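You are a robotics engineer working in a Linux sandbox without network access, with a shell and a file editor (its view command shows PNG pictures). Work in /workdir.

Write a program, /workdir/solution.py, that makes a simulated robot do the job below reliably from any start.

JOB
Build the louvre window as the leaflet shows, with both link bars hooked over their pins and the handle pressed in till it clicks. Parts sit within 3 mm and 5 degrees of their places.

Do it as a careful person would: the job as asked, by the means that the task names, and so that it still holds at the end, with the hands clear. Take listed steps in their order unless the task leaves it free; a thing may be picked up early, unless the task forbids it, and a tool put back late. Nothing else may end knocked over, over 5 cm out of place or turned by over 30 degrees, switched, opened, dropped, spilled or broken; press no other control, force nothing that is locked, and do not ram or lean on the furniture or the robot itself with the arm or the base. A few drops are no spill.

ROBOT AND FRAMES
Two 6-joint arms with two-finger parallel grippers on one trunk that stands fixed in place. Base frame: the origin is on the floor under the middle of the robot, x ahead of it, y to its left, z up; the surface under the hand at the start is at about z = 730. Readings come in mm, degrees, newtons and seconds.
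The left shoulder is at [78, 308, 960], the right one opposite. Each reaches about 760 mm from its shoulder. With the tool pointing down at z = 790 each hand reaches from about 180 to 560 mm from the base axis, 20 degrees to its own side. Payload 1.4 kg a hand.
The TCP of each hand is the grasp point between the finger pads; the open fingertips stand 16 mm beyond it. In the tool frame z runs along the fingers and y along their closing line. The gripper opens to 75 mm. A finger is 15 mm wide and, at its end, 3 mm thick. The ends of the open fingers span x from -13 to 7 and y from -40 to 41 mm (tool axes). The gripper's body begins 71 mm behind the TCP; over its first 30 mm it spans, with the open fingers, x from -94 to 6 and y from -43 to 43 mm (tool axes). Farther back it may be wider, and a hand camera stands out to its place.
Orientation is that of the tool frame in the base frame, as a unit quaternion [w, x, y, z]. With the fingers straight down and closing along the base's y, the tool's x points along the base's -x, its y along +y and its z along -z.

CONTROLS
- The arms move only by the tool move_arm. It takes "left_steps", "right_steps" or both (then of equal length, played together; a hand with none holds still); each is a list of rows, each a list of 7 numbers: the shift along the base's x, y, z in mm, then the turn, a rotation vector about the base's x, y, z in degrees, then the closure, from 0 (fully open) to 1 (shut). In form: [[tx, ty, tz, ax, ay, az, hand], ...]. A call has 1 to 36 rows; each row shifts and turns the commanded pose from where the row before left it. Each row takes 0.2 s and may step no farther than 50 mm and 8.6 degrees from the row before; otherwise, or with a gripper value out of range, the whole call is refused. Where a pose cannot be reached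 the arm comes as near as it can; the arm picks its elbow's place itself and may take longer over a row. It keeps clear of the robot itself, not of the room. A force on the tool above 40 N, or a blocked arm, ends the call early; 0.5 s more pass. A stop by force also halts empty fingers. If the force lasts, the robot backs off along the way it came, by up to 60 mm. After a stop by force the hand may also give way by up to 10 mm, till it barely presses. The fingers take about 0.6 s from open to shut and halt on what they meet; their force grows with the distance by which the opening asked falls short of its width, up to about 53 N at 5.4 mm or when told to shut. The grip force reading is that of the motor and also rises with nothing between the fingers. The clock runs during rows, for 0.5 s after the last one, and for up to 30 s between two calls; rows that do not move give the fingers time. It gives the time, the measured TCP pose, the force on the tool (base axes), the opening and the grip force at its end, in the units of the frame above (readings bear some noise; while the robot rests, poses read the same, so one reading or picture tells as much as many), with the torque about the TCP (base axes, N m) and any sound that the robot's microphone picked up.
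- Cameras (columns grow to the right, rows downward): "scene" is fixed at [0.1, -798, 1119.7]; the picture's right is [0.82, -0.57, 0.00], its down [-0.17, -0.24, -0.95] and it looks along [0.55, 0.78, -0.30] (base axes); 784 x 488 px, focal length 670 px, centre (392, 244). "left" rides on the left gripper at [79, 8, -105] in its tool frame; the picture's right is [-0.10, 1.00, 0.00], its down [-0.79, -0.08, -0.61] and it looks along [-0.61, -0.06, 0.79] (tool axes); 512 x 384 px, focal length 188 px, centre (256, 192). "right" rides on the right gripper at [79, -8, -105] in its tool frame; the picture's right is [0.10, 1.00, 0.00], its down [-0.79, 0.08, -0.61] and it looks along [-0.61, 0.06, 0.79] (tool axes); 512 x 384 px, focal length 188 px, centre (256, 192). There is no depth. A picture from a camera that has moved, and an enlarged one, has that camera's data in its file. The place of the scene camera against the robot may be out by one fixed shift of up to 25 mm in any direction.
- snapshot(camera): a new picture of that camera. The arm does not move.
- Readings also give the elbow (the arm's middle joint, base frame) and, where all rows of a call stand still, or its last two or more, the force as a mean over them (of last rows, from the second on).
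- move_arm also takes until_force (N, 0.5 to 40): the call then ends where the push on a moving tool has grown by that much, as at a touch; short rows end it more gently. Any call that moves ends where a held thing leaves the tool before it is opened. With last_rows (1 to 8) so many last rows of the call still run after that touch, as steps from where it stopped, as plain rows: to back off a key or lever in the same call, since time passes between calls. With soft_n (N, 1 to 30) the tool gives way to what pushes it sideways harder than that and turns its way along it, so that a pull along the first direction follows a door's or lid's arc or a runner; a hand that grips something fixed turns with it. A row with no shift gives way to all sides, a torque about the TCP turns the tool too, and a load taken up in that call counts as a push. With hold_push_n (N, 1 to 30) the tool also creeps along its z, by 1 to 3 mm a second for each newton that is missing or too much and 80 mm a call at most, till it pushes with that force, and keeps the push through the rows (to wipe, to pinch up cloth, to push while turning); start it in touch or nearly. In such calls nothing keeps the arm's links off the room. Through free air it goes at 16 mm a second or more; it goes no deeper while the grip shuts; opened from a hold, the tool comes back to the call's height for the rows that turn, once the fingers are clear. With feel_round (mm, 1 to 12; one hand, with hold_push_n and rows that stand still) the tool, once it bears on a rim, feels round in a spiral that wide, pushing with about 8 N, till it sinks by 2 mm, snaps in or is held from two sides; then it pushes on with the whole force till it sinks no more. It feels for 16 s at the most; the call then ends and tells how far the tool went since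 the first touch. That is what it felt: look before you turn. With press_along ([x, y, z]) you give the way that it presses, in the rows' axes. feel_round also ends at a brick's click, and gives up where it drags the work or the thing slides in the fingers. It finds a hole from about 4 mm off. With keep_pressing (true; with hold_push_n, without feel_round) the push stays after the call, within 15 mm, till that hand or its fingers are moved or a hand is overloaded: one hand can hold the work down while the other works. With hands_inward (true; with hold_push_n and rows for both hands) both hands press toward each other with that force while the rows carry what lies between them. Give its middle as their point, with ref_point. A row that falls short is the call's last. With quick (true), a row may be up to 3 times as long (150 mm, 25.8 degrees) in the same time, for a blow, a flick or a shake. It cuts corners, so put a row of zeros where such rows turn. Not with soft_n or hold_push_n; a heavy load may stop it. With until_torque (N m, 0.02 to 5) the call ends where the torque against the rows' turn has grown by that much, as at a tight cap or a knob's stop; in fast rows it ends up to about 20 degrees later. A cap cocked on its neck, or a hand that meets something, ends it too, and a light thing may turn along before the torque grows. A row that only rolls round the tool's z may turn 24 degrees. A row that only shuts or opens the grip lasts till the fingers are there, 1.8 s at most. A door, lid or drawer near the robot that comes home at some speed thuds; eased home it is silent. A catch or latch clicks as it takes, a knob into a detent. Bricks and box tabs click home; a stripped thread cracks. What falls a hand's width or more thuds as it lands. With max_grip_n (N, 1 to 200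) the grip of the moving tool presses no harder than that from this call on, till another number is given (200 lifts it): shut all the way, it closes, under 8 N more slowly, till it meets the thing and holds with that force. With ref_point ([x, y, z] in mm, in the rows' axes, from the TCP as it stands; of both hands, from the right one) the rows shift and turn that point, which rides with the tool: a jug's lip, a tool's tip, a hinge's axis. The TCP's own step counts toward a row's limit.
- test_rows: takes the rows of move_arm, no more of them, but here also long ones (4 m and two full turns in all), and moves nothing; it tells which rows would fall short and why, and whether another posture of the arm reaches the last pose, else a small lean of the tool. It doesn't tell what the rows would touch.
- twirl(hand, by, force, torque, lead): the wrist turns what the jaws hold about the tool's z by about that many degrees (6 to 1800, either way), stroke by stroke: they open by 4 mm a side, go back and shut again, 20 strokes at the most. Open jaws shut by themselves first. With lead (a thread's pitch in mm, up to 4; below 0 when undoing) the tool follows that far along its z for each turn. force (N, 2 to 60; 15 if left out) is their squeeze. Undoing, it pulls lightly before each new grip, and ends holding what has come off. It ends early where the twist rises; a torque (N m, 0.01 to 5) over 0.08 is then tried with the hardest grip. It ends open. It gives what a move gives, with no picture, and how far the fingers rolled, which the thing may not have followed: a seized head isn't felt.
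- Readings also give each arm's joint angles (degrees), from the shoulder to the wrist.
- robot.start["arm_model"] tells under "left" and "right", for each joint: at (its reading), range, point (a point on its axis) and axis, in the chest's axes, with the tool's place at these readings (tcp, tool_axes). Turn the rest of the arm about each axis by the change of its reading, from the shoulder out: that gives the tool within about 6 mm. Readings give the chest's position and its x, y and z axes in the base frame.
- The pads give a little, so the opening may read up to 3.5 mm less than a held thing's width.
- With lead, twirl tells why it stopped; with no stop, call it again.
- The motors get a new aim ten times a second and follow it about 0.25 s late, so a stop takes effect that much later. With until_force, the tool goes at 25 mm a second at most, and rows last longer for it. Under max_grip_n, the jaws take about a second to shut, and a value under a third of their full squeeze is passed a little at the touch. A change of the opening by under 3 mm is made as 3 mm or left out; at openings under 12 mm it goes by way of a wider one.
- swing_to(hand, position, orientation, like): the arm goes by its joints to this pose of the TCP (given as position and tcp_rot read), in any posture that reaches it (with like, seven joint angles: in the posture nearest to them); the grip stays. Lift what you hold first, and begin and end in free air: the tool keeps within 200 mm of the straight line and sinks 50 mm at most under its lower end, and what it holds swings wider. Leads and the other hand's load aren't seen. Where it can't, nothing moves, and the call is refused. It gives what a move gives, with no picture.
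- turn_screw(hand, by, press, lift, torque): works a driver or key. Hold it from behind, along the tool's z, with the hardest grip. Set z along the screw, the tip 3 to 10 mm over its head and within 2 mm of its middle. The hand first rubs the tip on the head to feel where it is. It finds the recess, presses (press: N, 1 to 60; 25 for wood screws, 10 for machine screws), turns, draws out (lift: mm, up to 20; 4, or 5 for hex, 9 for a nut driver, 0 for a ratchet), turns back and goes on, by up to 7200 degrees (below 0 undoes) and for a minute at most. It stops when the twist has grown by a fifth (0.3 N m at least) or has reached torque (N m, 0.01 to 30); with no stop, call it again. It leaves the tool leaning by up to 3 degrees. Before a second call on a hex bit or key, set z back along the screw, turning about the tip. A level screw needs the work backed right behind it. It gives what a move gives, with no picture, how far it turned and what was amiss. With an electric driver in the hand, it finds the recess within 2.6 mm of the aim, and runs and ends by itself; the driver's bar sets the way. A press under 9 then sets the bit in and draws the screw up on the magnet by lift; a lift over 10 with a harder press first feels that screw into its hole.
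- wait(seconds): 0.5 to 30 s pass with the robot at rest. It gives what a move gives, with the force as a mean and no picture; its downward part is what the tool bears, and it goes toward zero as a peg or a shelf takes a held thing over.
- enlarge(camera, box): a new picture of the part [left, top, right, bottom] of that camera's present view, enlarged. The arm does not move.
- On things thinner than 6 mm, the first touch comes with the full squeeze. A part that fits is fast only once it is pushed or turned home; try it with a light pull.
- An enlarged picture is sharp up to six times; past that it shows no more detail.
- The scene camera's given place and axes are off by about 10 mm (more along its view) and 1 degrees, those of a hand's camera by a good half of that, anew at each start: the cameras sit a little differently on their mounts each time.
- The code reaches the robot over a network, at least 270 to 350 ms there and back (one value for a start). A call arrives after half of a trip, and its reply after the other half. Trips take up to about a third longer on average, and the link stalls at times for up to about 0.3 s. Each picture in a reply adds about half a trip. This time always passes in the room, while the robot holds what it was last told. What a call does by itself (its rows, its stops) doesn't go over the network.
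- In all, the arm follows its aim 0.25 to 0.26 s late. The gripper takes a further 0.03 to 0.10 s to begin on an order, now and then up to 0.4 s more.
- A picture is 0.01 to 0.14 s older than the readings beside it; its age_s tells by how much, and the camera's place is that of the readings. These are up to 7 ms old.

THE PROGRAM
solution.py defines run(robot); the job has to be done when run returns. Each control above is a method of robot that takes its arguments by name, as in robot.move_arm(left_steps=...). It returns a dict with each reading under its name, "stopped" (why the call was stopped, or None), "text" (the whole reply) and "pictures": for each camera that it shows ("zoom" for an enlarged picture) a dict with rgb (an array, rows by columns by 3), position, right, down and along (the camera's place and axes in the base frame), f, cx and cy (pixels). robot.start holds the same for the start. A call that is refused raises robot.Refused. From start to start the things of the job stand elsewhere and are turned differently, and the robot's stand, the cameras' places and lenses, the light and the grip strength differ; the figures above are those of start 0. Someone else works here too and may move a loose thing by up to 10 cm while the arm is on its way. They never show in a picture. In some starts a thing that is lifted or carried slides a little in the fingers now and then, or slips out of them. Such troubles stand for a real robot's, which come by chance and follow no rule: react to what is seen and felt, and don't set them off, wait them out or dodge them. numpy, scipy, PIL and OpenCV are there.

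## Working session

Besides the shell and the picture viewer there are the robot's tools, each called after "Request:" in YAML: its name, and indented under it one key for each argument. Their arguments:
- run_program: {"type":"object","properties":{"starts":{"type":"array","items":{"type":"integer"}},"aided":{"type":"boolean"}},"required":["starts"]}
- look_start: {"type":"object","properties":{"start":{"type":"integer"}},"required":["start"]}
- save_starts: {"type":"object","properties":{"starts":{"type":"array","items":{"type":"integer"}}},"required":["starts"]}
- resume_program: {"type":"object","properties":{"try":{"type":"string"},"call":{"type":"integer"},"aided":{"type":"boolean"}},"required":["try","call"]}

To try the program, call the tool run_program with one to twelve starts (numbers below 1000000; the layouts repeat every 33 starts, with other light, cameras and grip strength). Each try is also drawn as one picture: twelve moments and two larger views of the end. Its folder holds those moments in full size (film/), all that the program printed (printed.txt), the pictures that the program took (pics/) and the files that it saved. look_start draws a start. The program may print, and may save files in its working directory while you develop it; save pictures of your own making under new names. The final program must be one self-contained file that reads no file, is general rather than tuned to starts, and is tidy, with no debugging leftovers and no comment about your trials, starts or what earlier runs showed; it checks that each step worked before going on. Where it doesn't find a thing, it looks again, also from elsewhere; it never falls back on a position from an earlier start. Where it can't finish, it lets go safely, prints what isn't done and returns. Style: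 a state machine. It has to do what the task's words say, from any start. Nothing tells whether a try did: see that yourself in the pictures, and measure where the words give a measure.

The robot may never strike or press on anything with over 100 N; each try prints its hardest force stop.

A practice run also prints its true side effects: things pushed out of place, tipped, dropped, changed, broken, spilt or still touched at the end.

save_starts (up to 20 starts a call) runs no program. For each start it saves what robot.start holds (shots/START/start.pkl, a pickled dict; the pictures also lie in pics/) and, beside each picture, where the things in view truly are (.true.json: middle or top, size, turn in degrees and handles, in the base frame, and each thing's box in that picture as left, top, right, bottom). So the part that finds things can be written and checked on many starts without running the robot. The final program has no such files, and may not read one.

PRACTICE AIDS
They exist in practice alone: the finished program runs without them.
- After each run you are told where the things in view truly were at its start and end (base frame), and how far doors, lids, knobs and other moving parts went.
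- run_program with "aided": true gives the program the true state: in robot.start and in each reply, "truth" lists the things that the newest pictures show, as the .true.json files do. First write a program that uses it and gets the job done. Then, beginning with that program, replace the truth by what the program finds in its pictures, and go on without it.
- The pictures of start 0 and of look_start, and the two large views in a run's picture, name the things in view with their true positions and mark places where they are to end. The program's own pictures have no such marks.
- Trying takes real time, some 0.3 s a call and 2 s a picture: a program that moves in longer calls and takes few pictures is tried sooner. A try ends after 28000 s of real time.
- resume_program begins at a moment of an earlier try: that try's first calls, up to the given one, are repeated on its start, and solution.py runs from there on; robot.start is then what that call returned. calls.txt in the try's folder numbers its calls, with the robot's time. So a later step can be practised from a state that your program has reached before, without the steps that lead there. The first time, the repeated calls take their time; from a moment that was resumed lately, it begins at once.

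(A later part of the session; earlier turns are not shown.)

```bash
cd /workdir && cat src/a_geometry.py src/b_models.py src/c_arm.py
```

```text
"""Builds the louvre window: six clips, three slats, two link bars and the handle, in the leaflet's order.

The hand cameras find the frame, and every sight of it also calibrates the arms. Each part is found by fitting
its model to the pictures, picked up, passed from hand to hand where reach or grip call for it, lined up by
eye and pressed home. Lengths are in mm, angles in degrees; a pose is a 4 x 4 matrix in the base frame.
"""
import collections
import contextlib
import copy
import functools
import itertools
import re

import cv2
import numpy as np
from scipy.ndimage import grey_opening
from scipy.sparse.csgraph import dijkstra
from scipy.spatial import ConvexHull
from scipy.spatial.distance import cdist
from scipy.spatial.transform import Rotation
from scipy.special import expit

TABLE = 730.0
UP = np.array([0.0, 0.0, 1.0])


class Setback(Exception):
    """A step did not work; the state machine decides how to go on."""


class Stopped(Setback):
    """An arm did not get through its rows."""


# ---------------------------------------------------------------- geometry

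def norm(v):
    return np.linalg.norm(v, axis=-1)


def unit(v):
    v = np.asarray(v, float)
    return v / (norm(v)[..., None] + 1e-12)


def pose(R=np.eye(3), p=(0, 0, 0)):
    T = np.zeros(np.broadcast_shapes(np.shape(R)[:-2], np.shape(p)[:-1]) + (4, 4))
    T[..., :3, :3], T[..., :3, 3], T[..., 3, 3] = R, p, 1
    return T


def shift(x, y, z):
    return pose(p=np.stack(np.broadcast_arrays(x, y, z), -1))


def turn(axis, degrees):
    """Turns about "x", "y" or "z", as poses."""
    k, a = "xyz".index(axis), np.radians(degrees)
    i, j = (k + 1) % 3, (k + 2) % 3
    T = np.zeros(np.shape(a) + (4, 4))
    T[..., k, k] = T[..., 3, 3] = 1
    T[..., i, i] = T[..., j, j] = np.cos(a)
    T[..., j, i], T[..., i, j] = np.sin(a), -np.sin(a)
    return T


def inv(T):
    R = np.swapaxes(T[..., :3, :3], -1, -2)
    return pose(R, -(R @ T[..., :3, 3:])[..., 0])


def put(T, points):
    """Points given in the axes of a pose (or of several), in the outer axes."""
    points = np.asarray(points, float)
    origin = T[..., :3, 3] if points.ndim == 1 else T[..., None, :3, 3]
    return points @ np.swapaxes(T[..., :3, :3], -1, -2) + origin


def nudge(T, step, about=None):
    """The pose shifted by step[:3] and turned by the rotation vector step[3:]."""
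    step = np.asarray(step, float)
    about = T[..., :3, 3] if about is None else about
    R = Rotation.from_rotvec(step[..., 3:].reshape(-1, 3), degrees=True).as_matrix().reshape(step.shape[:-1] + (3, 3))
    return pose(R @ T[..., :3, :3], about + (R @ (T[..., :3, 3] - about)[..., None])[..., 0] + step[..., :3])


def gap(A, B):
    """The step that nudges B onto A."""
    R = A[..., :3, :3] @ np.swapaxes(B[..., :3, :3], -1, -2)
    spin = Rotation.from_matrix(R.reshape(-1, 3, 3)).as_rotvec(degrees=True).reshape(R.shape[:-1])
    return np.concatenate([A[..., :3, 3] - B[..., :3, 3], spin], -1)


def heading(z, x, p=(0, 0, 0)):
    """Poses with this z axis whose x axis is as near to x as it can be."""
    z = unit(z)
    y = unit(np.cross(z, x))
    return pose(np.stack(np.broadcast_arrays(np.cross(y, z), y, z), -1), p)


def grid(*axes):
    """All combinations of the given values, as one array for each."""
    return [a.ravel().astype(float) for a in np.meshgrid(*axes, indexing="ij")]


def block(x, y, z):
    return np.stack(grid(x, y, z), -1)


def rod(axis, centre, rings, sides=24):
    """Corners of a round body along "x" or "z"; rings are (place on the axis, radius)."""
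    a = np.arange(sides) * 2 * np.pi / sides
    corners = np.vstack([np.c_[centre[0] + r * np.cos(a), centre[1] + r * np.sin(a), np.full(sides, h)]
                         for h, r in rings])
    return corners[:, [2, 0, 1]] if axis == "x" else corners


def beads(a, b, radius, spacing=None):
    """Balls (x, y, z, radius) in a row from a to b."""
    count = int(np.ceil(norm(np.subtract(b, a)) / (spacing or radius))) + 1
    return np.c_[np.linspace(a, b, count), np.full(count, radius)]


def carry(T, balls):
    centres = put(T, balls[..., :3])
    return np.concatenate([centres, np.broadcast_to(balls[..., 3:], centres.shape[:-1] + (1,))], -1)


def spiral(count):
    """Directions spread evenly over the sphere."""
    z, a = np.linspace(-1, 1, 2 * count + 1)[1::2], np.arange(count) * np.pi * (3 - np.sqrt(5))
    return np.c_[np.sqrt(1 - z ** 2) * np.cos(a), np.sqrt(1 - z ** 2) * np.sin(a), z]


DIRECTIONS = spiral(240)


class Shape:
    """A body made of convex solids, with points along its edges and along lines drawn on its faces.

    Boxes and balls stand for it where clearances are reckoned; its spots show its colour from any side; load is
    what it weighs (N).
    """

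    def __init__(self, solids, spacing, lines=(), boxes=None, balls=None, colour=None, spots=None, load=0.0):
        self.solids, self.balls = [np.asarray(corners, float) for corners in solids], balls
        self.colour, self.spots, self.load = colour, spots, load
        self.boxes = np.array([[np.min(c, 0), np.max(c, 0)] for c in boxes or self.solids])
        self.corners = block(*np.c_[self.boxes[:, 0].min(0), self.boxes[:, 1].max(0)])
        self.centre = self.corners.mean(0)
        self.radius = norm(np.vstack(self.solids) - self.centre).max()
        self.planes, rows = [], []
        for k, corners in enumerate(self.solids):
            hull = ConvexHull(corners)
            faces = hull.equations
            self.planes.append(faces[np.unique(faces.round(5), axis=0, return_index=True)[1]])
            for i, (triangle, neighbours) in enumerate(zip(hull.simplices, hull.neighbors)):
                for corner, j in enumerate(neighbours):
                    cosine = faces[i, :3] @ faces[j, :3]
                    if j > i and cosine < 0.99999:
                        a, b = corners[np.delete(triangle, corner)]
                        rows += self.along(a, b, spacing, faces[i, :3], faces[j, :3], cosine > 0.9, k)
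        for line, normal in lines:
            for a, b in zip(line[:-1], line[1:]):
                rows += self.along(np.array(a, float), np.array(b, float), spacing / 2, normal, normal, False, -1)
        rows = np.array(rows)
        points, one, two = rows[:, :3], rows[:, 6:9], rows[:, 9:12]
        buried = self.holds(points + 0.05 * unit(one + two))
        for a, b in ((one, two), (two, one)):
            beside = points + 0.2 * unit(b - a * np.sum(a * b, 1, keepdims=True))
            buried |= self.holds(beside - 0.004 * a) & ~self.holds(beside + 0.004 * a) & (rows[:, 13] >= 0)
        rows = rows[~buried]
        self.points, self.tangents, self.normals = rows[:, :3], rows[:, 3:6], rows[:, 6:12].reshape(-1, 2, 3)
        self.round, self.solid, self.length = rows[:, 12] > 0, rows[:, 13].astype(int), rows[:, 14]
        self.weight = np.ones(len(rows))

    @staticmethod
    def along(a, b, spacing, one, two, is_round, solid):
        length = norm(b - a)
        n = max(1, round(length / spacing))
        return [[*(a + (b - a) * (i + 0.5) / n), *unit(b - a), *one, *two, is_round, solid, length / n]
                for i in range(n)]

    def holds(self, points):
        return np.any([(points @ E[:, :3].T + E[:, 3] < 0).all(1) for E in self.planes], 0)

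    def hides(self, eye, points):
        """Which of the points the body hides from the eye."""
        hidden, rays = np.zeros(len(points), bool), points - eye
        end = 1 - 0.3 / norm(rays)
        for E in self.planes:
            slope = rays @ E[:, :3].T
            t = -(E[:, :3] @ eye + E[:, 3] + 0.02) / np.where(np.abs(slope) < 1e-9, 1e-9, slope)
            hidden |= np.where(slope < 0, t, 0).max(1, initial=0) < np.minimum(np.where(slope < 0, 9, t).min(1), end)
        return hidden

    def seen(self, eye):
        """The edge points that the eye sees, and which of them lie on a rim."""
        facing = np.einsum("nj,nkj->nk", eye - self.points, self.normals) > 0
        rim = facing[:, 0] != facing[:, 1]
        index = np.flatnonzero(np.where(self.round, rim, facing.any(1)))
        index = index[~self.hides(eye, self.points[index])]
        return index, rim[index]

    def aspects(self):
        """For each direction: points spread over the edges seen from there, the way across each, and if it is outermost."""
        rows = []
        for direction in DIRECTIONS:
            eye = self.centre + direction * max(250, 2 * self.radius)
            index, _ = self.seen(eye)
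            points, rays = self.points[index], unit(self.points[index] - eye)
            across = np.cross(self.tangents[index], rays)
            length = self.length[index] * norm(across)
            across = unit(across) * np.where(np.sum(across * self.normals[index].sum(1), 1) < 0, -1, 1)[:, None]
            outer = ~self.hides(eye, points + 2 * across + 0.5 * self.radius * rays)
            way = np.cumsum(length * np.where(outer, 1, 0.4))
            rows.append(np.c_[points, across, outer][np.searchsorted(way, np.linspace(0, way[-1], 145)[1::2])])
        return np.array(rows, np.float32)


class Thing:
    """A shape at a pose. A part notes how well it was seen, its failed picks, and its place in the frame once seated."""

    def __init__(self, shape, T):
        self.shape, self.T, self.merit, self.failures, self.seat = shape, T, 0.0, 0, None

    @property
    def centre(self):
        return put(self.T, self.shape.centre)

    @property
    def balls(self):
        return carry(self.T, self.shape.balls)

    @property
    def corners(self):
        return put(self.T, self.shape.corners)

    def distance(self, points):
        """How far the points lie outside the thing's boxes."""
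        local, least = np.moveaxis(put(inv(self.T), points), -1, 0).astype(np.float32, order="C"), np.inf
        for low, high in self.shape.boxes.astype(np.float32):
            x, y, z = (np.maximum(a - along, along - b) for a, along, b in zip(low, local, high))
            outside = np.sqrt(np.maximum(x, 0) ** 2 + np.maximum(y, 0) ** 2 + np.maximum(z, 0) ** 2)
            least = np.minimum(least, outside + np.minimum(np.maximum(np.maximum(x, y), z), 0))
        return least

    def clearance(self, balls, most=30.0):
        """The least distance to each set of balls, up to a bound."""
        flat, corners = balls.reshape(-1, 4), self.corners
        near = np.flatnonzero(flat[:, 2] - flat[:, 3] < corners[:, 2].max() + most)
        for k in (1, 0):
            near = near[np.abs(flat[near, k] - corners[:, k].mean()) < np.ptp(corners[:, k]) / 2 + flat[near, 3] + most]
        room = np.full(balls.shape[:-2], most, float)
        np.minimum.at(room.reshape(-1), near // balls.shape[-2], self.distance(flat[near, :3]) - flat[near, 3])
        return room


# ---------------------------------------------------------------- the parts, each in its own axes

JAMB, SOCKET_X, SOCKET_PITCH, FRAME_TOP = 107.0, 119.0, 88.0, 45.0
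BUSH, BUSH_TOP = (139.0, -44.0), 62.0
PIN_Z, NOTCH_TOP, BAR_X, HANDLE_Z, BOSS = 76.0, 17.0, 115.3, 45.7, (92.0, 0.0)


def loop(x, y, z):
    return [(x[0], y[0], z), (x[1], y[0], z), (x[1], y[1], z), (x[0], y[1], z), (x[0], y[0], z)], UP


def frame_shape():
    """Origin on the table under its middle, +x toward the jamb with the bush."""
    solids = [block((s * 128, s * 150), (-153, 153), (2, FRAME_TOP)) for s in (-1, 1)]
    solids += [block((-128, 128), (s * 135, s * 153), (2, FRAME_TOP)) for s in (-1, 1)]
    solids += [block((s * 110, s * 128), (-135, 135), (4, FRAME_TOP)) for s in (-1, 1)]
    solids += [rod("z", BUSH, [(FRAME_TOP, 9.5), (BUSH_TOP, 9.5)])]
    lines = [loop((x - 4, x + 4), (y - 8, y + 8), FRAME_TOP)
             for x in (-SOCKET_X, SOCKET_X) for y in (-SOCKET_PITCH, 0, SOCKET_PITCH)]
    lines += [([(s * 128, -135, FRAME_TOP), (s * 128, 135, FRAME_TOP)], UP) for s in (-1, 1)]
    hole = rod("z", BUSH, [(BUSH_TOP, 5)], 12)
    shape = Shape(solids, 8, lines + [(np.vstack([hole, hole[:1]]), UP)])
    shape.weight[(shape.solid < 0) & (np.abs(np.abs(shape.points[:, 0]) - SOCKET_X) < 5)] = 4
    shape.weight[shape.points[:, 2] < 5] = 0.4
    return shape


def frame_marks():
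    """Pairs of spots at the height of the frame's top, the first lighter than the second, with their weights."""
    rows = [(x, y + side, x, y, 4) for x in (-SOCKET_X, SOCKET_X) for y in (-SOCKET_PITCH, 0, SOCKET_PITCH)
            for side in (-22, 22)]
    for s, t in itertools.product((-1, 1), np.linspace(-1, 1, 8)):
        rows += [(s * 143, t * 140, s * 157, t * 140, 1), (s * 117, t * 115, s * 103, t * 115, 1),
                 (t * 140, s * 146, t * 140, s * 160, 1), (t * 95, s * 142, t * 95, s * 128, 1)]
    rows = np.array(rows, float)
    return np.c_[np.vstack([rows[:, :2], rows[:, 2:4]]), np.full(2 * len(rows), FRAME_TOP)], rows[:, 4]


def clip_shape():
    """Origin at the foot, z up the channel, +x toward the tongue and the pin."""
    solids = [block((-16.5, 2.5), (s * 3, s * 6), (3.5, 84)) for s in (-1, 1)]
    solids += [np.vstack([block((-16.5, 2.5), (s * 3, s * 6), [84]), block((-16.5, 2.5), (s * 5.5, s * 6), [90])])
               for s in (-1, 1)]
    solids += [block((-0.5, 2.5), (-3, 3), (3.5, 90)), block((-16.5, 2.5), (-6, 6), (0, 3.5)),
               block((2.5, 16), (-8, 8), (40, 50)),
               np.vstack([block((8, 16), (-8, 8), (18, 40)), block((10, 14), (-6, 6), [14])]),
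               *(rod("x", (0, PIN_Z), [(a, r), (b, r)], 16) for a, b, r in ((2.5, 5, 5), (5, 11.5, 3), (11.5, 14, 5)))]
    boxes = [block((-16.5, 2.5), (-6, 6), (0, 90)), block((2.5, 16), (-8, 8), (14, 50)),
             block((2.5, 14), (-5, 5), (71, 81))]
    balls = [beads((x, 0, 5), (x, 0, 85), 6.3) for x in (-11, -3)] + [beads((9, 0, 20), (9, 0, 43), 8.5), (9, 0, 76, 6)]
    spots = np.vstack([block((-12, -2), [0], np.linspace(5, 85, 8)), block([12], [0], (22, 33, 45))])
    return Shape(solids, 3, boxes=boxes, balls=np.vstack(balls), colour="dark", spots=spots)


def slat_shape():
    """Origin in the middle of the lower edge, x along it."""
    x, z = grid(np.linspace(-101, 101, 25), np.linspace(4, 96, 12))
    return Shape([block((-105.5, 105.5), (-2.5, 2.5), (0, 100))], 6, balls=np.c_[x, 0 * x, z, 0 * x + 4],
                 colour="green", spots=block(np.linspace(-100, 100, 9), [0], (30, 65, 99)), load=2.5)


def bar_shape():
    """Origin in the middle of the notched edge, x along it."""
    stops = np.array([-111.2, -SOCKET_PITCH, 0, SOCKET_PITCH, 111.2])
    teeth = [np.vstack([block((a + 3.2, b - 3.2), (-2, 2), (4.5, NOTCH_TOP)), block((a + 6, b - 6), (-1, 1), [0])])
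             for a, b in zip(stops[:-1], stops[1:])]
    balls = np.vstack([beads((-105, 0, z), (105, 0, z), 3.5, 7) for z in (3.5, 12, 20.5)])
    return Shape([block((-108, 108), (-2, 2), (NOTCH_TOP, 24)), *teeth], 4, boxes=[block((-108, 108), (-2, 2), (0, 24))],
                 balls=balls, colour="gleaming", spots=block(np.linspace(-105, 105, 22), [0], [24]), load=0.5)


def handle_shape():
    """Origin at the end of the shank, z toward the grip."""
    solids = [rod("z", (0, 0), rings) for rings in ([(0, 4), (35, 4)], [(35, 4.5), (41, 8), (70, 8.8), (79, 6)])]
    balls = np.vstack([beads((0, 0, 4), (0, 0, 36), 4.2), beads((0, 0, 44), (0, 0, 71), 9)])
    return Shape(solids, 3, balls=balls, colour="dark", spots=block((-3, 3), (-3, 3), (43, 53, 63, 74)))


def tray_shape():
    """Origin on the table, x toward the boss that holds the handle."""
    spots = list(itertools.product((-90, -30, 30), (-32, 32)))
    pockets = [block((x - 11.5, x + 11.5), (y - 14, y + 14), (6, 18)) for x, y in spots]
    return Shape([block((-108, 115), (-50, 50), (0, 6)), *pockets, rod("z", BOSS, [(6, 12), (22, 12)])], 5,
                 [loop((x - 6.5, x + 6.5), (y - 9.5, y + 9.5), 18) for x, y in spots],
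                 colour="orange", spots=block(np.linspace(-100, 107, 8), (-43, 0, 43), [6]))


def leaflet_shape():
    """A board that leans back; origin in the middle of its foot, x away from the reader."""
    x, y = grid(np.linspace(8, 124, 5), np.linspace(-196, 196, 8))
    steps = [block((z / 2, 195), (-210, 210), (z, z + 14)) for z in range(0, 255, 14)]
    return Shape([np.vstack([block((0, 2), (-210, 210), [0]), block((132, 134), (-210, 210), [265])])], 10,
                 boxes=steps, colour="pale", spots=np.c_[x, y, 2 * x])


CLIP, SLAT, BAR, HANDLE, TRAY = clip_shape(), slat_shape(), bar_shape(), handle_shape(), tray_shape()
FRAME, LEAFLET = frame_shape(), leaflet_shape()
RACKS = {BAR: Shape([block((x - 10, x + 10), (-20, 20), (0, 17)) for x in (-45, 45)], 20),
         SLAT: Shape([block((x - 14, x + 14), (-28, 28), (0, 40)) for x in (-65, 65)], 20)}
FRAME_MARKS, FRAME_WEIGHTS = frame_marks()


# ---------------------------------------------------------------- the arms

UPPER_ARM, FOREARM, WRIST, ELBOW_BEND = 264.0, 252.24, 73.9, 13.76
WRIST_TO_TCP = np.array([44.0, 0.0, 166.3])
JOINT_LOW = np.array([-144, -84, 6, -84, 6, -114.0])
JOINT_HIGH = np.array([169, 114, 171, 84, 174, 114.0])
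STIFFNESS = np.array([80, 80, 80, 10, 10, 10.0])
FULL_OPENING, SHUT = 75.0, 1.5
PLATFORM_CORNER = np.array([169.0, 425.0, 861.0])
FINGER_Z = (-50, -42, -32, -26, -13, -6, 16)
FINGER_BACK = (-100, -80, -55, -48, -33, -27, -7)
FINGER_THICKNESS = (24, 20, 15, 12, 8.5, 7, 3)
LINK_BALLS = (beads((0, 0, 60), (0, 0, UPPER_ARM), 42),
              beads((0, 0, 0), (0, 0, FOREARM - 40), 46),
              np.vstack([beads((0, 0, 0), (0, 0, WRIST), 38), beads((-25, 0, WRIST), (-70, 0, WRIST), 37)]))
PALM_BALLS = np.vstack([beads((-44, 0, -100), (-44, 0, -170), 32), beads((0, 0, -125), (70, 0, -125), 8)]
                       + [beads((-84, y, -68), (-10, y, -68), 20) for y in (-24, 0, 24)] + [(88, y, -122, 19) for y in (-8, 8)])


def finger_balls():
    """Balls that fill the finger on the tool's +y side, with its pad at y = 0."""
    rows, z = [], 14.3
    while z > FINGER_Z[0]:
        r = np.interp(z, FINGER_Z, FINGER_THICKNESS) / 2
        rows.append(beads((6.5 - r, r, z), (np.interp(z, FINGER_Z, FINGER_BACK) + 1.3 * r, r, z), r + 0.3, 2 * r))
        z -= 1.9 * r
    rib = beads((3, 0, -8), (3, 0, -64), 4.5, 8)
    rib[:, 1] = np.interp(rib[:, 2], FINGER_Z, FINGER_THICKNESS) - 3
    return np.vstack([*rows, rib, beads((-4, 12, -58), (-88, 12, -58), 13, 21)])


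def fingertips(opening):
    """The ends of both fingers, in the tool's axes."""
    tip = np.vstack([block((-4.5, 5.5), (0, 2.5), [15.1]), block((-17, 6.5), (0, 4.8), [0])]) + [0, opening / 2, 0]
    shape = Shape([tip, tip * [1, -1, 1]], 1)
    shape.weight[shape.points[:, 2] < 1] = 0
    return shape


FINGER_BALLS = finger_balls()


def hand_balls(opening):
    """The gripper and its camera as balls in the tool's axes, for one opening or several."""
    finger = FINGER_BALLS + np.multiply.outer(opening, [[0, 0.5, 0, 0]])
    palm = np.broadcast_to(PALM_BALLS, np.shape(opening) + PALM_BALLS.shape)
    return np.concatenate([finger, finger * [1, -1, 1, 1], palm], -2)


def camera_pose(picture):
    axes = np.array([picture["right"], picture["down"], picture["along"]]).T
    return pose(Rotation.from_matrix(axes).as_matrix(), picture["position"])


class Arm:
    """One arm: its kinematics, the errors of its readings, and what it holds.

    Plans are made in true joint angles; the motors' readings differ from those by an offset and a sag.
    The errors are: six joint offsets, the sag of two wrist joints, five for the base and six for the camera.
    """

    def __init__(self, side, start):
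        self.side, self.sign = side, 1 if side == "right" else -1
        self.drawn_base = shift(60, -300 * self.sign, start["chest position"][2])
        self.errors = np.zeros(19)
        self.held, self.closure, self.trail = None, 0.0, collections.deque(maxlen=16)
        self.read(start)
        self.aim, self.lead = self.motors.copy(), np.zeros(6)
        self.lens = start["pictures"][side]
        self.drawn_mount = inv(self.fk(self.motors, self.drawn_base)) @ camera_pose(self.lens)

    def base(self, errors=None):
        return nudge(self.drawn_base, (self.errors if errors is None else errors)[..., 8:13] @ np.eye(5, 6))

    def links(self, q, base=None):
        """Poses of the upper arm, forearm, wrist and tool."""
        q = np.moveaxis(q, -1, 0)
        base = self.base() if base is None else base
        upper = base @ turn("z", self.sign * q[0]) @ shift(20, 0, 0) @ turn("y", q[1])
        fore = upper @ shift(0, 0, UPPER_ARM) @ turn("y", q[2] - ELBOW_BEND)
        wrist = fore @ shift(0, 0, FOREARM) @ turn("y", q[3] + ELBOW_BEND)
        roll = turn("x", self.sign * (q[4] - 90)) @ turn("z", self.sign * q[5])
        return upper, fore, wrist, wrist @ shift(0, 0, WRIST) @ roll @ shift(*WRIST_TO_TCP)

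    def fk(self, q, base=None):
        return self.links(q, base)[3]

    def ik(self, T, margin=2.0):
        """Joint angles for tool poses; NaN where the arm can't get there with this many degrees to spare."""
        T = inv(self.base()) @ T
        wrist = put(T, -WRIST_TO_TCP)
        azimuth = np.degrees(np.arctan2(wrist[..., 1], wrist[..., 0]))
        M = turn("z", -azimuth) @ T
        pitch = np.arctan2(M[..., 0, 2], M[..., 2, 2]) % (2 * np.pi)
        out = norm(wrist[..., :2]) - 20 - WRIST * np.sin(pitch)
        up = wrist[..., 2] - WRIST * np.cos(pitch)
        cosine = (out ** 2 + up ** 2 - UPPER_ARM ** 2 - FOREARM ** 2) / (2 * UPPER_ARM * FOREARM)
        bend = np.arccos(np.clip(cosine, -1, 1))
        lift = np.arctan2(out, up) - np.arctan2(FOREARM * np.sin(bend), UPPER_ARM + FOREARM * np.cos(bend))
        q = np.degrees(np.stack([self.sign * np.radians(azimuth), lift, bend, pitch - lift - bend,
                                 self.sign * np.arcsin(np.clip(-M[..., 1, 2], -1, 1)),
                                 self.sign * np.arctan2(M[..., 1, 0], M[..., 1, 1])], -1))
        q += [0, 0, ELBOW_BEND, -ELBOW_BEND, 90, 0]
        return np.where((self.room(q) > margin)[..., None], q, np.nan)

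    def room(self, q):
        """Degrees left to the nearest joint limit, or to a nearly straight elbow."""
        motors = q - self.errors[:6]
        limits = np.minimum(motors - JOINT_LOW, JOINT_HIGH - motors).min(-1)
        return np.minimum(limits, (motors[..., 2] - ELBOW_BEND - 14) / 2)

    def gravity(self, q):
        """Rough torques (N m) of the arm's weight on its joints."""
        a, b, c = (np.radians(q[..., 1:k].sum(-1) - bend) for k, bend in ((2, 0), (3, ELBOW_BEND), (4, 0)))
        side = np.radians(q[..., 4] - 90)
        wrist = np.sin(c) * (0.96 + 0.48 * np.cos(side))
        elbow = wrist + 5.1 * np.sin(b)
        return np.stack([0 * a, elbow + 8.2 * np.sin(a), elbow, wrist, -0.48 * np.sin(side) * np.cos(c), 0 * a], -1)

    def deflection(self, q, errors=None):
        """True joint angles less the motors' readings."""
        errors = self.errors if errors is None else errors
        return errors[..., :6] + errors[..., 6:8] @ np.eye(6)[3:5] * self.gravity(q)

    def friction(self, q):
        """Degrees by which each joint trails its command."""
        return [0.12, 0.25, 0.2, 0.28, 0.33, 0.2] + np.abs(self.gravity(q)) * [0, 0.06, 0.035, 0, 0, 0]

    def yielding(self, q, force, point):
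        """Degrees by which the commands have to lead the joints for a force (N) at a point that rides with the tool."""
        tool = self.fk(q)[..., None, :, :]
        moved = self.fk(q[..., None, :] + 0.01 * np.eye(6)) @ inv(tool) @ pose(p=point)[..., None, :, :]
        levers = np.degrees(moved[..., :3, 3] - point[..., None, :]) / 10
        return np.degrees(levers @ force / STIFFNESS)

    def bearing(self, q):
        """Degrees by which the commands have to lead the joints to bear the held part."""
        if not self.held:
            return np.zeros_like(q)
        return self.yielding(q, self.held.shape.load * UP, put(self.fk(q) @ self.grip, self.held.shape.centre))

    def mount(self, errors=None):
        return self.drawn_mount @ nudge(np.eye(4), (self.errors if errors is None else errors)[..., 13:])

    def camera(self, motors, errors=None):
        return self.fk(motors + self.deflection(motors, errors), self.base(errors)) @ self.mount(errors)

    @property
    def q(self):
        return self.motors + self.deflection(self.motors)

    @property
    def tool(self):
        return self.fk(self.q)

    def read(self, reply):
        """Takes over the readings; the finer pose reading sharpens the joint angles."""
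        q = np.delete(reply[self.side + "_joint angles"], 2)
        axes = Rotation.from_quat(np.roll(reply[self.side + "_tcp_rot"], -1)).as_matrix()
        T, trust = self.fk(q, self.drawn_base), np.array([1, 1, 1, 1.6, 1.6, 1.6]) / 0.1
        J = gap(self.fk(q + 0.01 * np.eye(6), self.drawn_base), T).T * trust[:, None] / 0.01
        miss = gap(pose(axes, reply[self.side + "_position"]), T) * trust
        self.motors = q + np.linalg.solve(J.T @ J + np.eye(6) / 0.04 ** 2, J.T @ miss)
        self.opening = reply[self.side + "_width"]
        self.force = np.array(reply.get(self.side + "_mean force", reply[self.side + "_contact_force"]))
        if self.held:
            self.held.T = self.tool @ self.grip

    def balls(self, q, opening):
        """Upper arm, forearm, wrist and hand as balls, in this order."""
        return np.concatenate([carry(T, balls) for T, balls in
                               zip(self.links(q), [*LINK_BALLS, hand_balls(opening)])], -2)

    def own_room(self, q, balls):
        """The least distance from the wrist, the hand and its load to the arm's own base, upper arm and forearm.

        The robot also keeps the hand off its platform, going by the motors' readings.
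        """
        upper, fore = (T[..., None, :3, 3] for T in self.links(q)[:2])
        palm = put(self.fk(q - self.deflection(q), self.drawn_base), PALM_BALLS[:, :3])
        room = ((np.abs(palm) - PLATFORM_CORNER).max(-1) - PALM_BALLS[:, 3]).min(-1)
        balls = balls[..., len(LINK_BALLS[0]) + len(LINK_BALLS[1]):, :]
        for a, b in ((self.base()[:3, 3] - 100 * UP, upper), (upper, fore)):
            share = np.clip(np.sum((balls[..., :3] - a) * unit(b - a), -1) / norm(b - a), 0, 1)
            room = np.minimum(room, (norm(balls[..., :3] - a - share[..., None] * (b - a)) - balls[..., 3]).min(-1) - 51)
        return room
```

```bash
cd /workdir && cat src/d_vision.py
```

```text
# ---------------------------------------------------------------- fitting models to pictures

CAMERA_DOUBT = np.array([1.0, 1.0, 1.0, 0.2, 0.2, 0.2])


def sample(image, pixels):
    flat = pixels.astype(np.float32).reshape(len(pixels), -1, 2)
    values = cv2.remap(image, flat[..., 0], flat[..., 1], cv2.INTER_LINEAR, borderMode=cv2.BORDER_REPLICATE)
    return values.reshape(pixels.shape[:-1] + image.shape[2:])


class View:
    """A hand camera's picture, with the camera's pose and the depth at which the robot blocks each pixel."""

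    def __init__(self, picture, arm, balls):
        self.arm, self.motors, self.rgb = arm, arm.motors, picture["rgb"]
        self.f, self.c = picture["f"], np.array([picture["cx"], picture["cy"]]) - 0.5
        self.T, self.masks = arm.camera(self.motors), {}
        self.blocked = np.full(self.rgb.shape[:2], 9999, np.uint16)
        centres, radii = put(inv(self.T), balls[:, :3]), balls[:, 3] * 1.05 + 1
        ahead = (centres[:, 2] > 5) & (norm(centres) > 1.3 * radii)
        centres, radii = centres[ahead], radii[ahead]
        widths = radii / np.sqrt(1 - (radii / norm(centres)) ** 2)
        rims = put(heading(centres, [1, 0, 0]), rod("z", (0, 0), [(0, 1)], 12)) * widths[:, None, None]
        rims += centres[:, None]
        corners = np.clip(rims[..., :2] / np.maximum(rims[..., 2:], 2) * self.f + self.c, -9000, 9000)
        depths = norm(centres) - radii
        for k in np.argsort(-depths):
            cv2.fillConvexPoly(self.blocked, corners[k].round().astype(np.int32), int(depths[k]))

    @property
    def eye(self):
        return self.T[:3, 3]

    @property
    def image(self):
        return self.rgb.astype(np.float32)

    def pixels(self, points):
        local = (points - self.eye) @ self.T[:3, :3]
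        return local[..., :2] / np.maximum(local[..., 2:], 1) * self.f + self.c

    def probe(self, image, poses, points):
        """The image's values at the points of a thing, for each of its poses; NaN outside the picture."""
        lens = np.array([[self.f, 0, self.c[0], 0], [0, self.f, self.c[1], 0], [0, 0, 1, 0]]) @ inv(self.T)
        points, values = np.swapaxes(points, -1, -2).astype(np.float32), []
        for k in range(0, len(poses), 2000):
            M = (lens @ poses[k:k + 2000]).astype(np.float32)
            x, y, z = np.swapaxes(M[..., :3] @ (points[k:k + 2000] if points.ndim == 3 else points) + M[..., 3:], 0, 1)
            z = np.maximum(z, 1)
            values.append(cv2.remap(image, x / z, y / z, cv2.INTER_LINEAR, borderValue=(np.nan,) * 4))
        return np.concatenate(values) if values else np.zeros((0, points.shape[-1]))

    def likeness(self, colour):
        """How well each pixel fits a colour, from 0 to 1; the wood in the picture sets the scale."""
        if colour not in self.masks:
            self.masks[colour] = self.mask(colour)
        return self.masks[colour]

    def mask(self, colour):
        red, green, blue = np.moveaxis(cv2.GaussianBlur(self.image, (0, 0), 0.8) + 1, -1, 0)
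        wood = (red - blue > 0.2 * green) & (green > 50)
        wood |= wood.sum() < 500
        warmth, light = (red - blue) / max(np.percentile((red - blue)[wood], 45), 25), green / np.median(green[wood])
        if colour == "dark":
            grey = np.minimum((0.5 + 2 * np.maximum(0.45 - light, 0) - warmth) / 0.06, (0.3 - (blue - red - 8) / green) / 0.03)
            return expit(grey) * expit((1.2 - light) / 0.08)
        if colour == "pale":
            return expit((0.6 - warmth / light) / 0.1) * expit((red / np.median(red[wood]) - 0.85) / 0.06)
        if colour == "orange":
            return expit((warmth / light - 1.35) / 0.12)
        if colour == "green":
            return expit((1.08 - red / green) / 0.03) * expit((0.97 - blue / green) / 0.02)
        size = 2 * int(6 * self.f / (self.eye[2] - TABLE)) + 3
        return expit((cv2.morphologyEx(blue, cv2.MORPH_TOPHAT, np.ones((size, size))) - 22) / 6) * expit((0.8 - warmth) / 0.1)

    def without(self, things):
        """The same view with what these things cover left out."""
        view = copy.copy(self)
        view.blocked = self.blocked.copy()
        for thing in things:
            for corners in thing.shape.solids:
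                corners = put(thing.T, corners)
                depth = (corners - self.eye) @ self.T[:3, 2] - 20
                cuts = [a + (b - a) * u / (u - v) for a, u in zip(corners[depth > 0], depth[depth > 0])
                        for b, v in zip(corners[depth <= 0], depth[depth <= 0])]
                if depth.max() > 0:
                    pixels = self.pixels(np.vstack([corners[depth > 0], *cuts])).round().astype(np.int32)
                    cv2.fillConvexPoly(view.blocked, cv2.convexHull(pixels), 0)
        return view

    def unblocked(self, image):
        """The image with NaN where the robot is in the way."""
        image = image.astype(np.float32)
        image[self.blocked < 9999] = np.nan
        return image

    def rays(self, pixels):
        return unit(np.concatenate([(pixels - self.c) / self.f, np.ones(pixels.shape[:-1] + (1,))], -1)
                    @ self.T[:3, :3].T)

    def shows(self, points, pixels=None):
        """Which points lie in the picture and are not behind the robot."""
        pixels = self.pixels(points) if pixels is None else pixels
        inside = ((pixels > 2) & (pixels < np.array(self.blocked.shape[::-1]) - 3)).all(-1)
        inside &= (points - self.eye) @ self.T[:3, 2] > 20
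        index = np.where(inside[..., None], pixels, 0).round().astype(int)
        return inside & (self.blocked[index[..., 1], index[..., 0]] > norm(points - self.eye))


class Outline:
    """The edge points of a thing that a view should show, and where it does show edges near them."""

    def __init__(self, view, thing, others=()):
        shape, T = thing.shape, thing.T
        index, rim = shape.seen(put(inv(T), view.eye))
        points = put(T, shape.points[index])
        keep = view.shows(points)
        for other in others:
            if other is not thing and keep.any():
                offset, rays = other.centre - view.eye, unit(points - view.eye)
                near = keep & (offset @ offset - (rays @ offset) ** 2 < other.shape.radius ** 2)
                keep[near] = ~other.shape.hides(put(inv(other.T), view.eye), put(inv(other.T), points[near]))
        self.view, self.thing, self.index, self.rim = view, thing, index[keep], rim[keep]
        self.weight = shape.weight[self.index]
        self.project()

    def project(self):
        view, shape, T = self.view, self.thing.shape, self.thing.T
        self.points = put(T, shape.points[self.index])
        self.pixels = view.pixels(self.points)
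        along = view.pixels(self.points + shape.tangents[self.index] @ T[:3, :3].T) - self.pixels
        outward = view.pixels(self.points + unit(shape.normals[self.index].sum(1)) @ T[:3, :3].T) - self.pixels
        self.normals = unit(along)[:, ::-1] * [-1, 1]
        self.normals *= np.where(np.sum(outward * self.normals, 1) < 0, -1, 1)[:, None]
        self.scale = view.f / np.maximum((self.points - view.eye) @ view.T[:3, 2], 20)
        self.length = norm(along) * shape.length[self.index]

    def search(self, image, reach):
        """Finds the best edge within reach (mm) across each point: its offset in pixels and its strength."""
        self.reach = reach = max(1.5, reach * np.median(self.scale))
        step = max(0.5, reach / 16)
        offsets = np.arange(-np.ceil(reach / step) - 2, np.ceil(reach / step) + 3) * step
        along = self.normals[:, ::-1] * [-1, 1] * np.clip(self.length, 1, 9)[:, None] / 3
        across = self.pixels[:, None] + offsets[:, None] * self.normals[:, None]
        profile = sum(sample(image, across + k * along[:, None]) for k in (-1, 0, 1)) / 3
        slope = norm(profile[:, 2:] - profile[:, :-2]) * (4.6 / np.sqrt(profile.mean((1, 2)) + 4))[:, None]
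        slope[:, 1:-1] = slope[:, 1:-1] / 2 + (slope[:, 2:] + slope[:, :-2]) / 4
        a, b, c = slope[:, :-2], slope[:, 1:-1], slope[:, 2:]
        merit = ((b >= a) & (b > c) & (b > 2.5)) * np.minimum(b, 25) ** 0.7 * np.exp(-(offsets[2:-2] / reach) ** 2)
        best = np.arange(len(merit)), merit.argmax(1)
        a, b, c = a[best], b[best], c[best]
        self.offset = offsets[2:-2][best[1]] + step / 2 * np.clip((a - c) / np.minimum(a - 2 * b + c, -1e-6), -1, 1)
        self.strength = np.where(merit[best] > 0, np.minimum(b / 12, 1), 0)

    def equations(self):
        """Normal equations for a nudge of the thing about the base's origin."""
        view = self.view
        local = (self.points - view.eye) @ view.T[:3, :3]
        pull = np.c_[self.normals, -np.sum(self.normals * local[:, :2], 1) / local[:, 2]] @ view.T[:3, :3].T
        J = np.c_[pull, np.radians(np.cross(self.points, pull))] * self.scale[:, None]
        share = self.weight * np.minimum(self.length / self.scale / 10, 1) / (0.4 ** 2 + (0.25 * self.scale) ** 2)
        weight = share * self.strength / (1 + (self.offset / (0.4 * self.reach)) ** 2) ** 2
        return J.T @ (J * weight[:, None]), J.T @ (weight * self.offset)

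    def rater(self, width):
        """A function that rates poses near the thing's by the contrast across these edges, width pixels a side."""
        view, shape = self.view, self.thing.shape
        image = view.unblocked(np.sqrt(cv2.GaussianBlur(view.image, (0, 0), 0.6 * width) + 4))
        across = np.c_[self.normals, 0 * self.scale] @ view.T[:3, :3].T @ self.thing.T[:3, :3]
        across *= width / self.scale[:, None]
        points = np.vstack([shape.points[self.index] + across, shape.points[self.index] - across])
        weights = self.weight * self.length / np.maximum(self.scale, 3) * np.where(self.rim, 1, 0.6)

        def rate(poses):
            one, two = np.split(view.probe(image, poses, points), 2, axis=1)
            contrast = np.nan_to_num(np.einsum("pnc,pnc->pn", one - two, one - two))
            return contrast / (contrast + 2.0) @ weights

        return rate

    def support(self):
        """The length of outline (mm) that has an edge right on it, and the whole length."""
        length = self.weight * self.length / self.scale * np.where(self.rim, 1, 0.5)
        on = np.exp(-self.offset ** 2 / (0.8 ** 2 + (0.5 * self.scale) ** 2)) * np.minimum(2 * self.strength, 1)
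        return np.array([length @ on, length.sum()])


def about_origin(point):
    """Maps a nudge about a point to the same nudge about the base's origin."""
    A = np.eye(6)
    A[:3, 3:] = np.radians(np.cross(point, np.eye(3))).T
    return A


class Belief:
    """Where a view or thing is thought to be, and how surely: doubts are along the axes given (or the base's).

    With an anchor, the belief rides along with that view, as a held part does with its hand's camera.
    """

    def __init__(self, item, doubt, axes=np.eye(3), anchor=None):
        self.item, self.anchor = item, anchor
        self.pivot = item.shape.centre if isinstance(item, Thing) else np.zeros(3)
        self.guess = (inv(anchor.T) if anchor else np.eye(4)) @ item.T @ shift(*self.pivot)
        axes = np.kron(np.eye(2), axes)
        self.weight = axes @ np.diag(1 / np.square(doubt)) @ axes.T

    @property
    def point(self):
        return put(self.item.T, self.pivot)

    def miss(self):
        return gap(self.item.T @ shift(*self.pivot), self.anchor.T @ self.guess if self.anchor else self.guess)


def adjust(views, things, beliefs, reaches, others=()):
    """Moves the views and things that have a belief till the things' edges lie on those in the pictures.

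    Returns the outlines as they end. The others only hide things.
    """
    slot = {id(belief.item): slice(6 * k, 6 * k + 6) for k, belief in enumerate(beliefs)}
    images, outlines = {id(view): view.image for view in views}, []
    for k, reach in enumerate([*reaches, reaches[-1]]):
        if k % 2 == 0:
            outlines = [Outline(view, thing, [*things, *others]) for view in views for thing in things]
            outlines = [outline for outline in outlines if len(outline.index) > 3]
        for outline in outlines:
            outline.project()
            outline.search(images[id(outline.view)], reach)
        if k == len(reaches) or not beliefs:
            break
        levers = {id(belief.item): about_origin(belief.point) for belief in beliefs}
        H, g = np.zeros((6 * len(beliefs),) * 2), np.zeros(6 * len(beliefs))
        for belief in beliefs:
            J = np.zeros((6, len(g)))
            J[:, slot[id(belief.item)]] = np.eye(6)
            if id(belief.anchor) in slot:
                J[:, slot[id(belief.anchor)]] = -about_origin(-belief.point) @ levers[id(belief.anchor)]
            H, g = H + J.T @ belief.weight @ J, g - J.T @ belief.weight @ belief.miss()
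        for outline in outlines:
            J = np.zeros((6, len(g)))
            for item, sign in ((outline.thing, 1), (outline.view, -1)):
                if id(item) in slot:
                    J[:, slot[id(item)]] = sign * levers[id(item)]
            A, b = outline.equations()
            H, g = H + J.T @ A @ J, g + J.T @ b
        step = np.linalg.solve(H, g)
        for belief in beliefs:
            belief.item.T = nudge(belief.item.T, step[slot[id(belief.item)]], belief.point)
    return outlines


def support(outlines, thing=None):
    """The share of a thing's outline that the pictures bear out, and the length (mm) they bear out."""
    on, whole = sum((o.support() for o in outlines if thing in (None, o.thing)), np.zeros(2))
    return on / max(whole, 20), on


def appraiser(views, shape, centre, width, by_colour=True):
    """A function that rates any poses of the shape by its colour and by the contrast over width mm across its edges."""
    images = []
    for view in views:
        blur = max(0.6 * width * view.f / norm(centre - view.eye), 0.6)
        colour = view.likeness(shape.colour) if by_colour else np.ones(view.blocked.shape)
        layers = np.dstack([np.sqrt(view.image[..., ::2] + 4), colour])
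        images.append(view.unblocked(cv2.GaussianBlur(layers, (0, 0), blur)))
    points, across, outer = np.split(shape.aspects, [3, 6], axis=2)
    pairs = np.concatenate([points - width * across, points + width * across], 1)

    def rate(poses):
        total, seen = 0, 0
        for view, image in zip(views, images):
            aspect = ((put(inv(poses), view.eye) - shape.centre) @ DIRECTIONS.T).argmax(1)
            step = np.subtract(*np.split(view.probe(image, poses, pairs[aspect]), 2, axis=1))
            contrast = step[..., 0] ** 2 + step[..., 1] ** 2
            edges = contrast / (contrast + 1.0) + 0.5 * step[..., 2] * outer[aspect, :, 0]
            colour = view.probe(image, poses, shape.spots)[..., 2]
            total = total + np.nan_to_num(edges).mean(1) + 1.5 * np.nan_to_num(colour - 1).mean(1)
            seen = seen + np.isfinite(edges).mean(1)
        return total / np.maximum(seen, 0.7 * min(len(views), 3)) - np.maximum(1 - seen, 0)

    return lambda poses: np.concatenate([rate(poses[k:k + 4000]) for k in range(0, len(poses), 4000)])


def tint(views, colour, poses, points):
    """For each pose, how well the points show the colour: the mean over the views, less where few views see them."""
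    values = np.array([view.probe(view.unblocked(view.likeness(colour)), poses, points) for view in views])
    return (np.nansum(values, 0) / np.maximum(np.isfinite(values).sum(0), min(len(views), 2))).mean(1)


def hunt(score, views, shape, seeds, reach, doubt, random, rounds=20, width=40, keep=8):
    """Improves the seed poses by ever smaller random nudges; returns the poses and their scores, best first.

    A nudge moves the shape by about reach mm as the views see it, and by no more than the doubt: six sizes along
    and about the base's axes, or six nudges.
    """
    moved = put(nudge(seeds[:, None], np.eye(7, 6, -1), put(seeds, shape.centre)[:, None]), shape.corners)
    H = np.linalg.inv(doubt.T @ doubt) if np.ndim(doubt) == 2 else np.diag(1 / np.square(doubt))
    for view in views:
        rays = moved - view.eye
        J = ((unit(rays[:, 1:]) - unit(rays[:, :1])) * norm(rays[:, :1])[..., None]).reshape(len(seeds), 6, -1)
        H = H + J @ np.swapaxes(J, 1, 2) / (8 * len(views) * reach ** 2)
    best, merits, spreads = seeds, score(seeds), np.swapaxes(np.linalg.cholesky(np.linalg.inv(H)), 1, 2)
    for k in range(rounds):
        steps = random.normal(size=(len(best), width, 6)) @ spreads * 0.2 ** (k / rounds)
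        steps *= random.uniform(0.15, 1, (len(best), width, 1))
        trials = nudge(best[:, None], steps, put(best, shape.centre)[:, None])
        scores = score(trials.reshape(-1, 4, 4)).reshape(len(best), width)
        rows, picks = np.arange(len(best)), scores.argmax(1)
        best = np.where((scores[rows, picks] > merits)[:, None, None], trials[rows, picks], best)
        merits = np.maximum(merits, scores[rows, picks])
        order = np.argsort(-merits)[:max(keep, int(0.87 * len(best)))]
        best, merits, spreads = best[order], merits[order], spreads[order]
    return best, merits


def resting(shape, poses):
    """Rates poses by how likely it is that the shape has come to rest in them."""
    balls = carry(poses, shape.balls[::len(shape.balls) // 40 + 1])
    height = (balls[..., 2] - balls[..., 3]).min(-1) - TABLE
    inward = np.maximum(200 - balls[..., 0].mean(-1), 0)
    return -(np.minimum(height + 2, 0) / 12) ** 2 - np.clip(height - 2, 0, 60) / 400 - (inward / 30) ** 2


def spread_out(poses, merit, count):
    """So many of the poses with a merit above zero: the best of each square of the table first, then the next best."""
    order = np.argsort(-merit)[:np.sum(merit > 0)]
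    cells = poses[order, :2, 3] // 42 @ [1000, 1]
    by_cell = np.argsort(cells, kind="stable")
    rank = np.arange(len(order)) - np.searchsorted(cells[by_cell], cells[by_cell])
    return poses[order[by_cell[np.argsort(rank, kind="stable")[:count]]]]


def tumbled(views, shape, low, high, solids, random):
    """Poses in which a long, dark thing may lie in a part of the table, judged by colour alone.

    Wide dark areas, such as the floor beyond the table's edge, are left out.
    """
    axes = [*(np.arange(a, b, 7) for a, b in zip(low, high)), TABLE + np.arange(7, 72, 8)]
    spots = shift(*grid(*axes))
    merit = tint(views, shape.colour, spots, np.zeros((1, 3)))
    backdrop = grey_opening(merit.reshape([len(axis) for axis in axes]), (9, 9, 1), mode="nearest").ravel()
    merit -= np.maximum(backdrop + 0.2, 0.6)
    spots, merit = spots[merit > 0], merit[merit > 0]
    for thing in solids:
        merit[thing.distance(spots[:, :3, 3]) < 2] = 0
    yaw, pitch = grid(np.arange(0, 180, 12), (-55, -32, -14, 0, 14, 32, 55))
    slants = np.vstack([turn("z", yaw) @ turn("y", 90 + pitch), [np.eye(4)]])
    lines = (spread_out(spots, merit, 1800)[:, None] @ slants).reshape(-1, 4, 4)
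    half, middle = np.ptp(shape.spots[:, 2]) / 2, np.median(shape.spots, 0)
    lines = lines[lines[:, 2, 3] - half * np.abs(lines[:, 2, 2]) > TABLE]
    merit = tint(views, shape.colour, lines, block([0], [0], np.linspace(-half, half, 7)))
    lines = random.permutation(spread_out(lines, merit - 0.6, 6000))[:1400]
    flip, roll = grid((0, 180), np.arange(0, 360, 45))
    return (lines[:, None] @ turn("x", flip) @ turn("z", roll) @ shift(*-middle)).reshape(-1, 4, 4)


def strewn(shape, low, high, random, count=120000):
    """Poses in which a flat thing may stand, lie or lean in a part of the table."""
    leaning = random.random(count) < 0.4
    roll = np.where(leaning, random.uniform(0, 180, count), random.choice([0, 90, 90], count))
    poses = (shift(*random.uniform(low, high, (count, 2)).T, 0) @ turn("z", random.uniform(0, 360, count))
             @ turn("y", leaning * random.normal(0, 12, count)) @ turn("x", roll) @ shift(*-shape.centre))
    height = np.where(roll == 0, 6, random.choice([0, 0, 0, FRAME_TOP], count))
    return shift(0, 0, TABLE + height - put(poses, shape.corners)[..., 2].min(1)) @ poses


def search(views, shape, seeds, doubt, widths, limit, least, random, prior=lambda poses: 0, by_colour=True):
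    """Up to so many things of the shape, found from the seeds; what one covers is left out for the next."""
    found = []
    while len(found) < limit and len(seeds):
        rest, poses, centre = [view.without(found) for view in views], seeds, put(seeds, shape.centre).mean(0)
        for stage, width in enumerate(widths, 1):
            rate = appraiser(rest, shape, centre, width, by_colour)
            scores = rate(poses) + prior(poses)
            if stage == 1:
                seeds = seeds[np.argsort(-scores)[:6 * len(seeds) // 10 + 1]]
            poses = distinct(poses, scores, 48 // stage, 2 * width, shape.radius / 2)
            poses, scores = hunt(lambda poses: rate(poses) + prior(poses), views, shape, poses, 2.5 * width, doubt,
                                 random, 12, 30, 48 // (stage + 1))
        new, fill = [], np.c_[shape.spots, np.zeros(len(shape.spots))] if shape.balls is None else shape.balls
        for T, score in zip(poses, scores):
            if score > max(least, scores[0] - 0.25) and len(found + new) < limit and all(
                    thing.clearance(carry(T, fill)) > (15 if thing in new else -3) for thing in found + new):
                new.append(Thing(shape, T))
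                new[-1].score = score  #DEV
        for thing in new:
            seeds = seeds[thing.distance(put(seeds, shape.spots[::4])).min(1, initial=9) > min(shape.radius / 8 - 7, 8)]
        found += new
        if not new:
            break
    return found


def register(view, things, doubt, random, others=()):
    """Sets a view's pose by things whose places are known; returns their outlines."""
    outlines = [Outline(view, thing, [*things, *others]) for thing in things]
    outlines = [outline for outline in outlines if len(outline.index) > 10]
    if outlines:
        first, worlds = outlines[0].thing, nudge(np.eye(4), random.normal(size=(1500, 6)) * doubt, view.eye)
        for size, count in ((2.5, 24), (1.2, 6)):
            raters = [(outline.rater(max(size * np.median(outline.scale), 0.9)), outline.thing) for outline in outlines]

            def score(poses):
                slip = norm(gap(first.T @ inv(poses) @ view.T, view.T) / doubt)
                return sum(rate(poses @ inv(first.T) @ thing.T) for rate, thing in raters) / (1 + 0.012 * slip ** 2)

            seeds = (worlds @ first.T)[np.argsort(-score(worlds @ first.T))[:count]]
            worlds = hunt(score, [view], first.shape, seeds, 2 * size, 2 * doubt, random, 12, 24, 6)[0] @ inv(first.T)
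        view.T = inv(worlds[0]) @ view.T
    return adjust([view], things, [Belief(view, doubt)], (2, 2, 1.5, 1.5), others)


def refit(views, part, doubt, random, axes=np.eye(3), others=()):
    """Sets a part's pose, which is known but for the doubt (along the axes); returns its outlines."""
    shape, spread = part.shape, np.diag(doubt) @ np.kron(np.eye(2), axes.T)
    belief, start, trials = Belief(part, doubt, axes), part.T @ shift(*shape.centre), []

    def prior(poses):
        return -0.012 * norm(gap(poses @ shift(*shape.centre), start) @ np.linalg.inv(spread)) ** 2

    seeds = nudge(part.T, random.normal(size=(2500, 6)) * random.uniform(0, 1.5, (2500, 1)) @ spread, part.centre)
    guess, centre = part.T, part.centre
    for by_colour in (False,) if shape is BAR else (True, False):
        poses = seeds
        for width, count in ((1.6, 32), (0.8, 12)):
            rate = appraiser(views, shape, centre, width, by_colour)
            poses = distinct(poses, rate(poses) + prior(poses), count, 2 * width, shape.radius / 2)
            poses, scores = hunt(lambda poses: rate(poses) + prior(poses), views, shape, poses, 2.5 * width, spread,
                                 random, 12, 30, 2 * count // 3)
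        for part.T in [*distinct(poses, scores, 4, 2, shape.radius / 2), guess]:
            outlines = adjust(views, [part], [belief], (1.5, 1.5, 1, 1), others)
            trials.append((support(outlines)[0] + 0.8 * prior(part.T), part.T, outlines))
        merits = [merit for merit, _, _ in trials] + 0.3 * rate(np.array([T for _, T, _ in trials]))
        _, part.T, outlines = trials[merits.argmax()]
        if support(outlines)[0] > 0.68:
            break
    return outlines


def distinct(poses, scores, count, apart, lever=100.0):
    """The best poses, each at least so far from the better ones; a turn counts as its way at this lever."""
    order = np.argsort(-scores)[:200 * count]
    poses = poses[order]
    marks = np.c_[poses[:, :3, 3], poses[:, :3, :3].reshape(-1, 9) * lever / np.sqrt(2)]
    free, chosen = np.ones(len(poses), bool), []
    while free.any() and len(chosen) < count:
        chosen.append(free.argmax())
        free &= norm(marks - marks[chosen[-1]]) > apart
    return poses[chosen]
```

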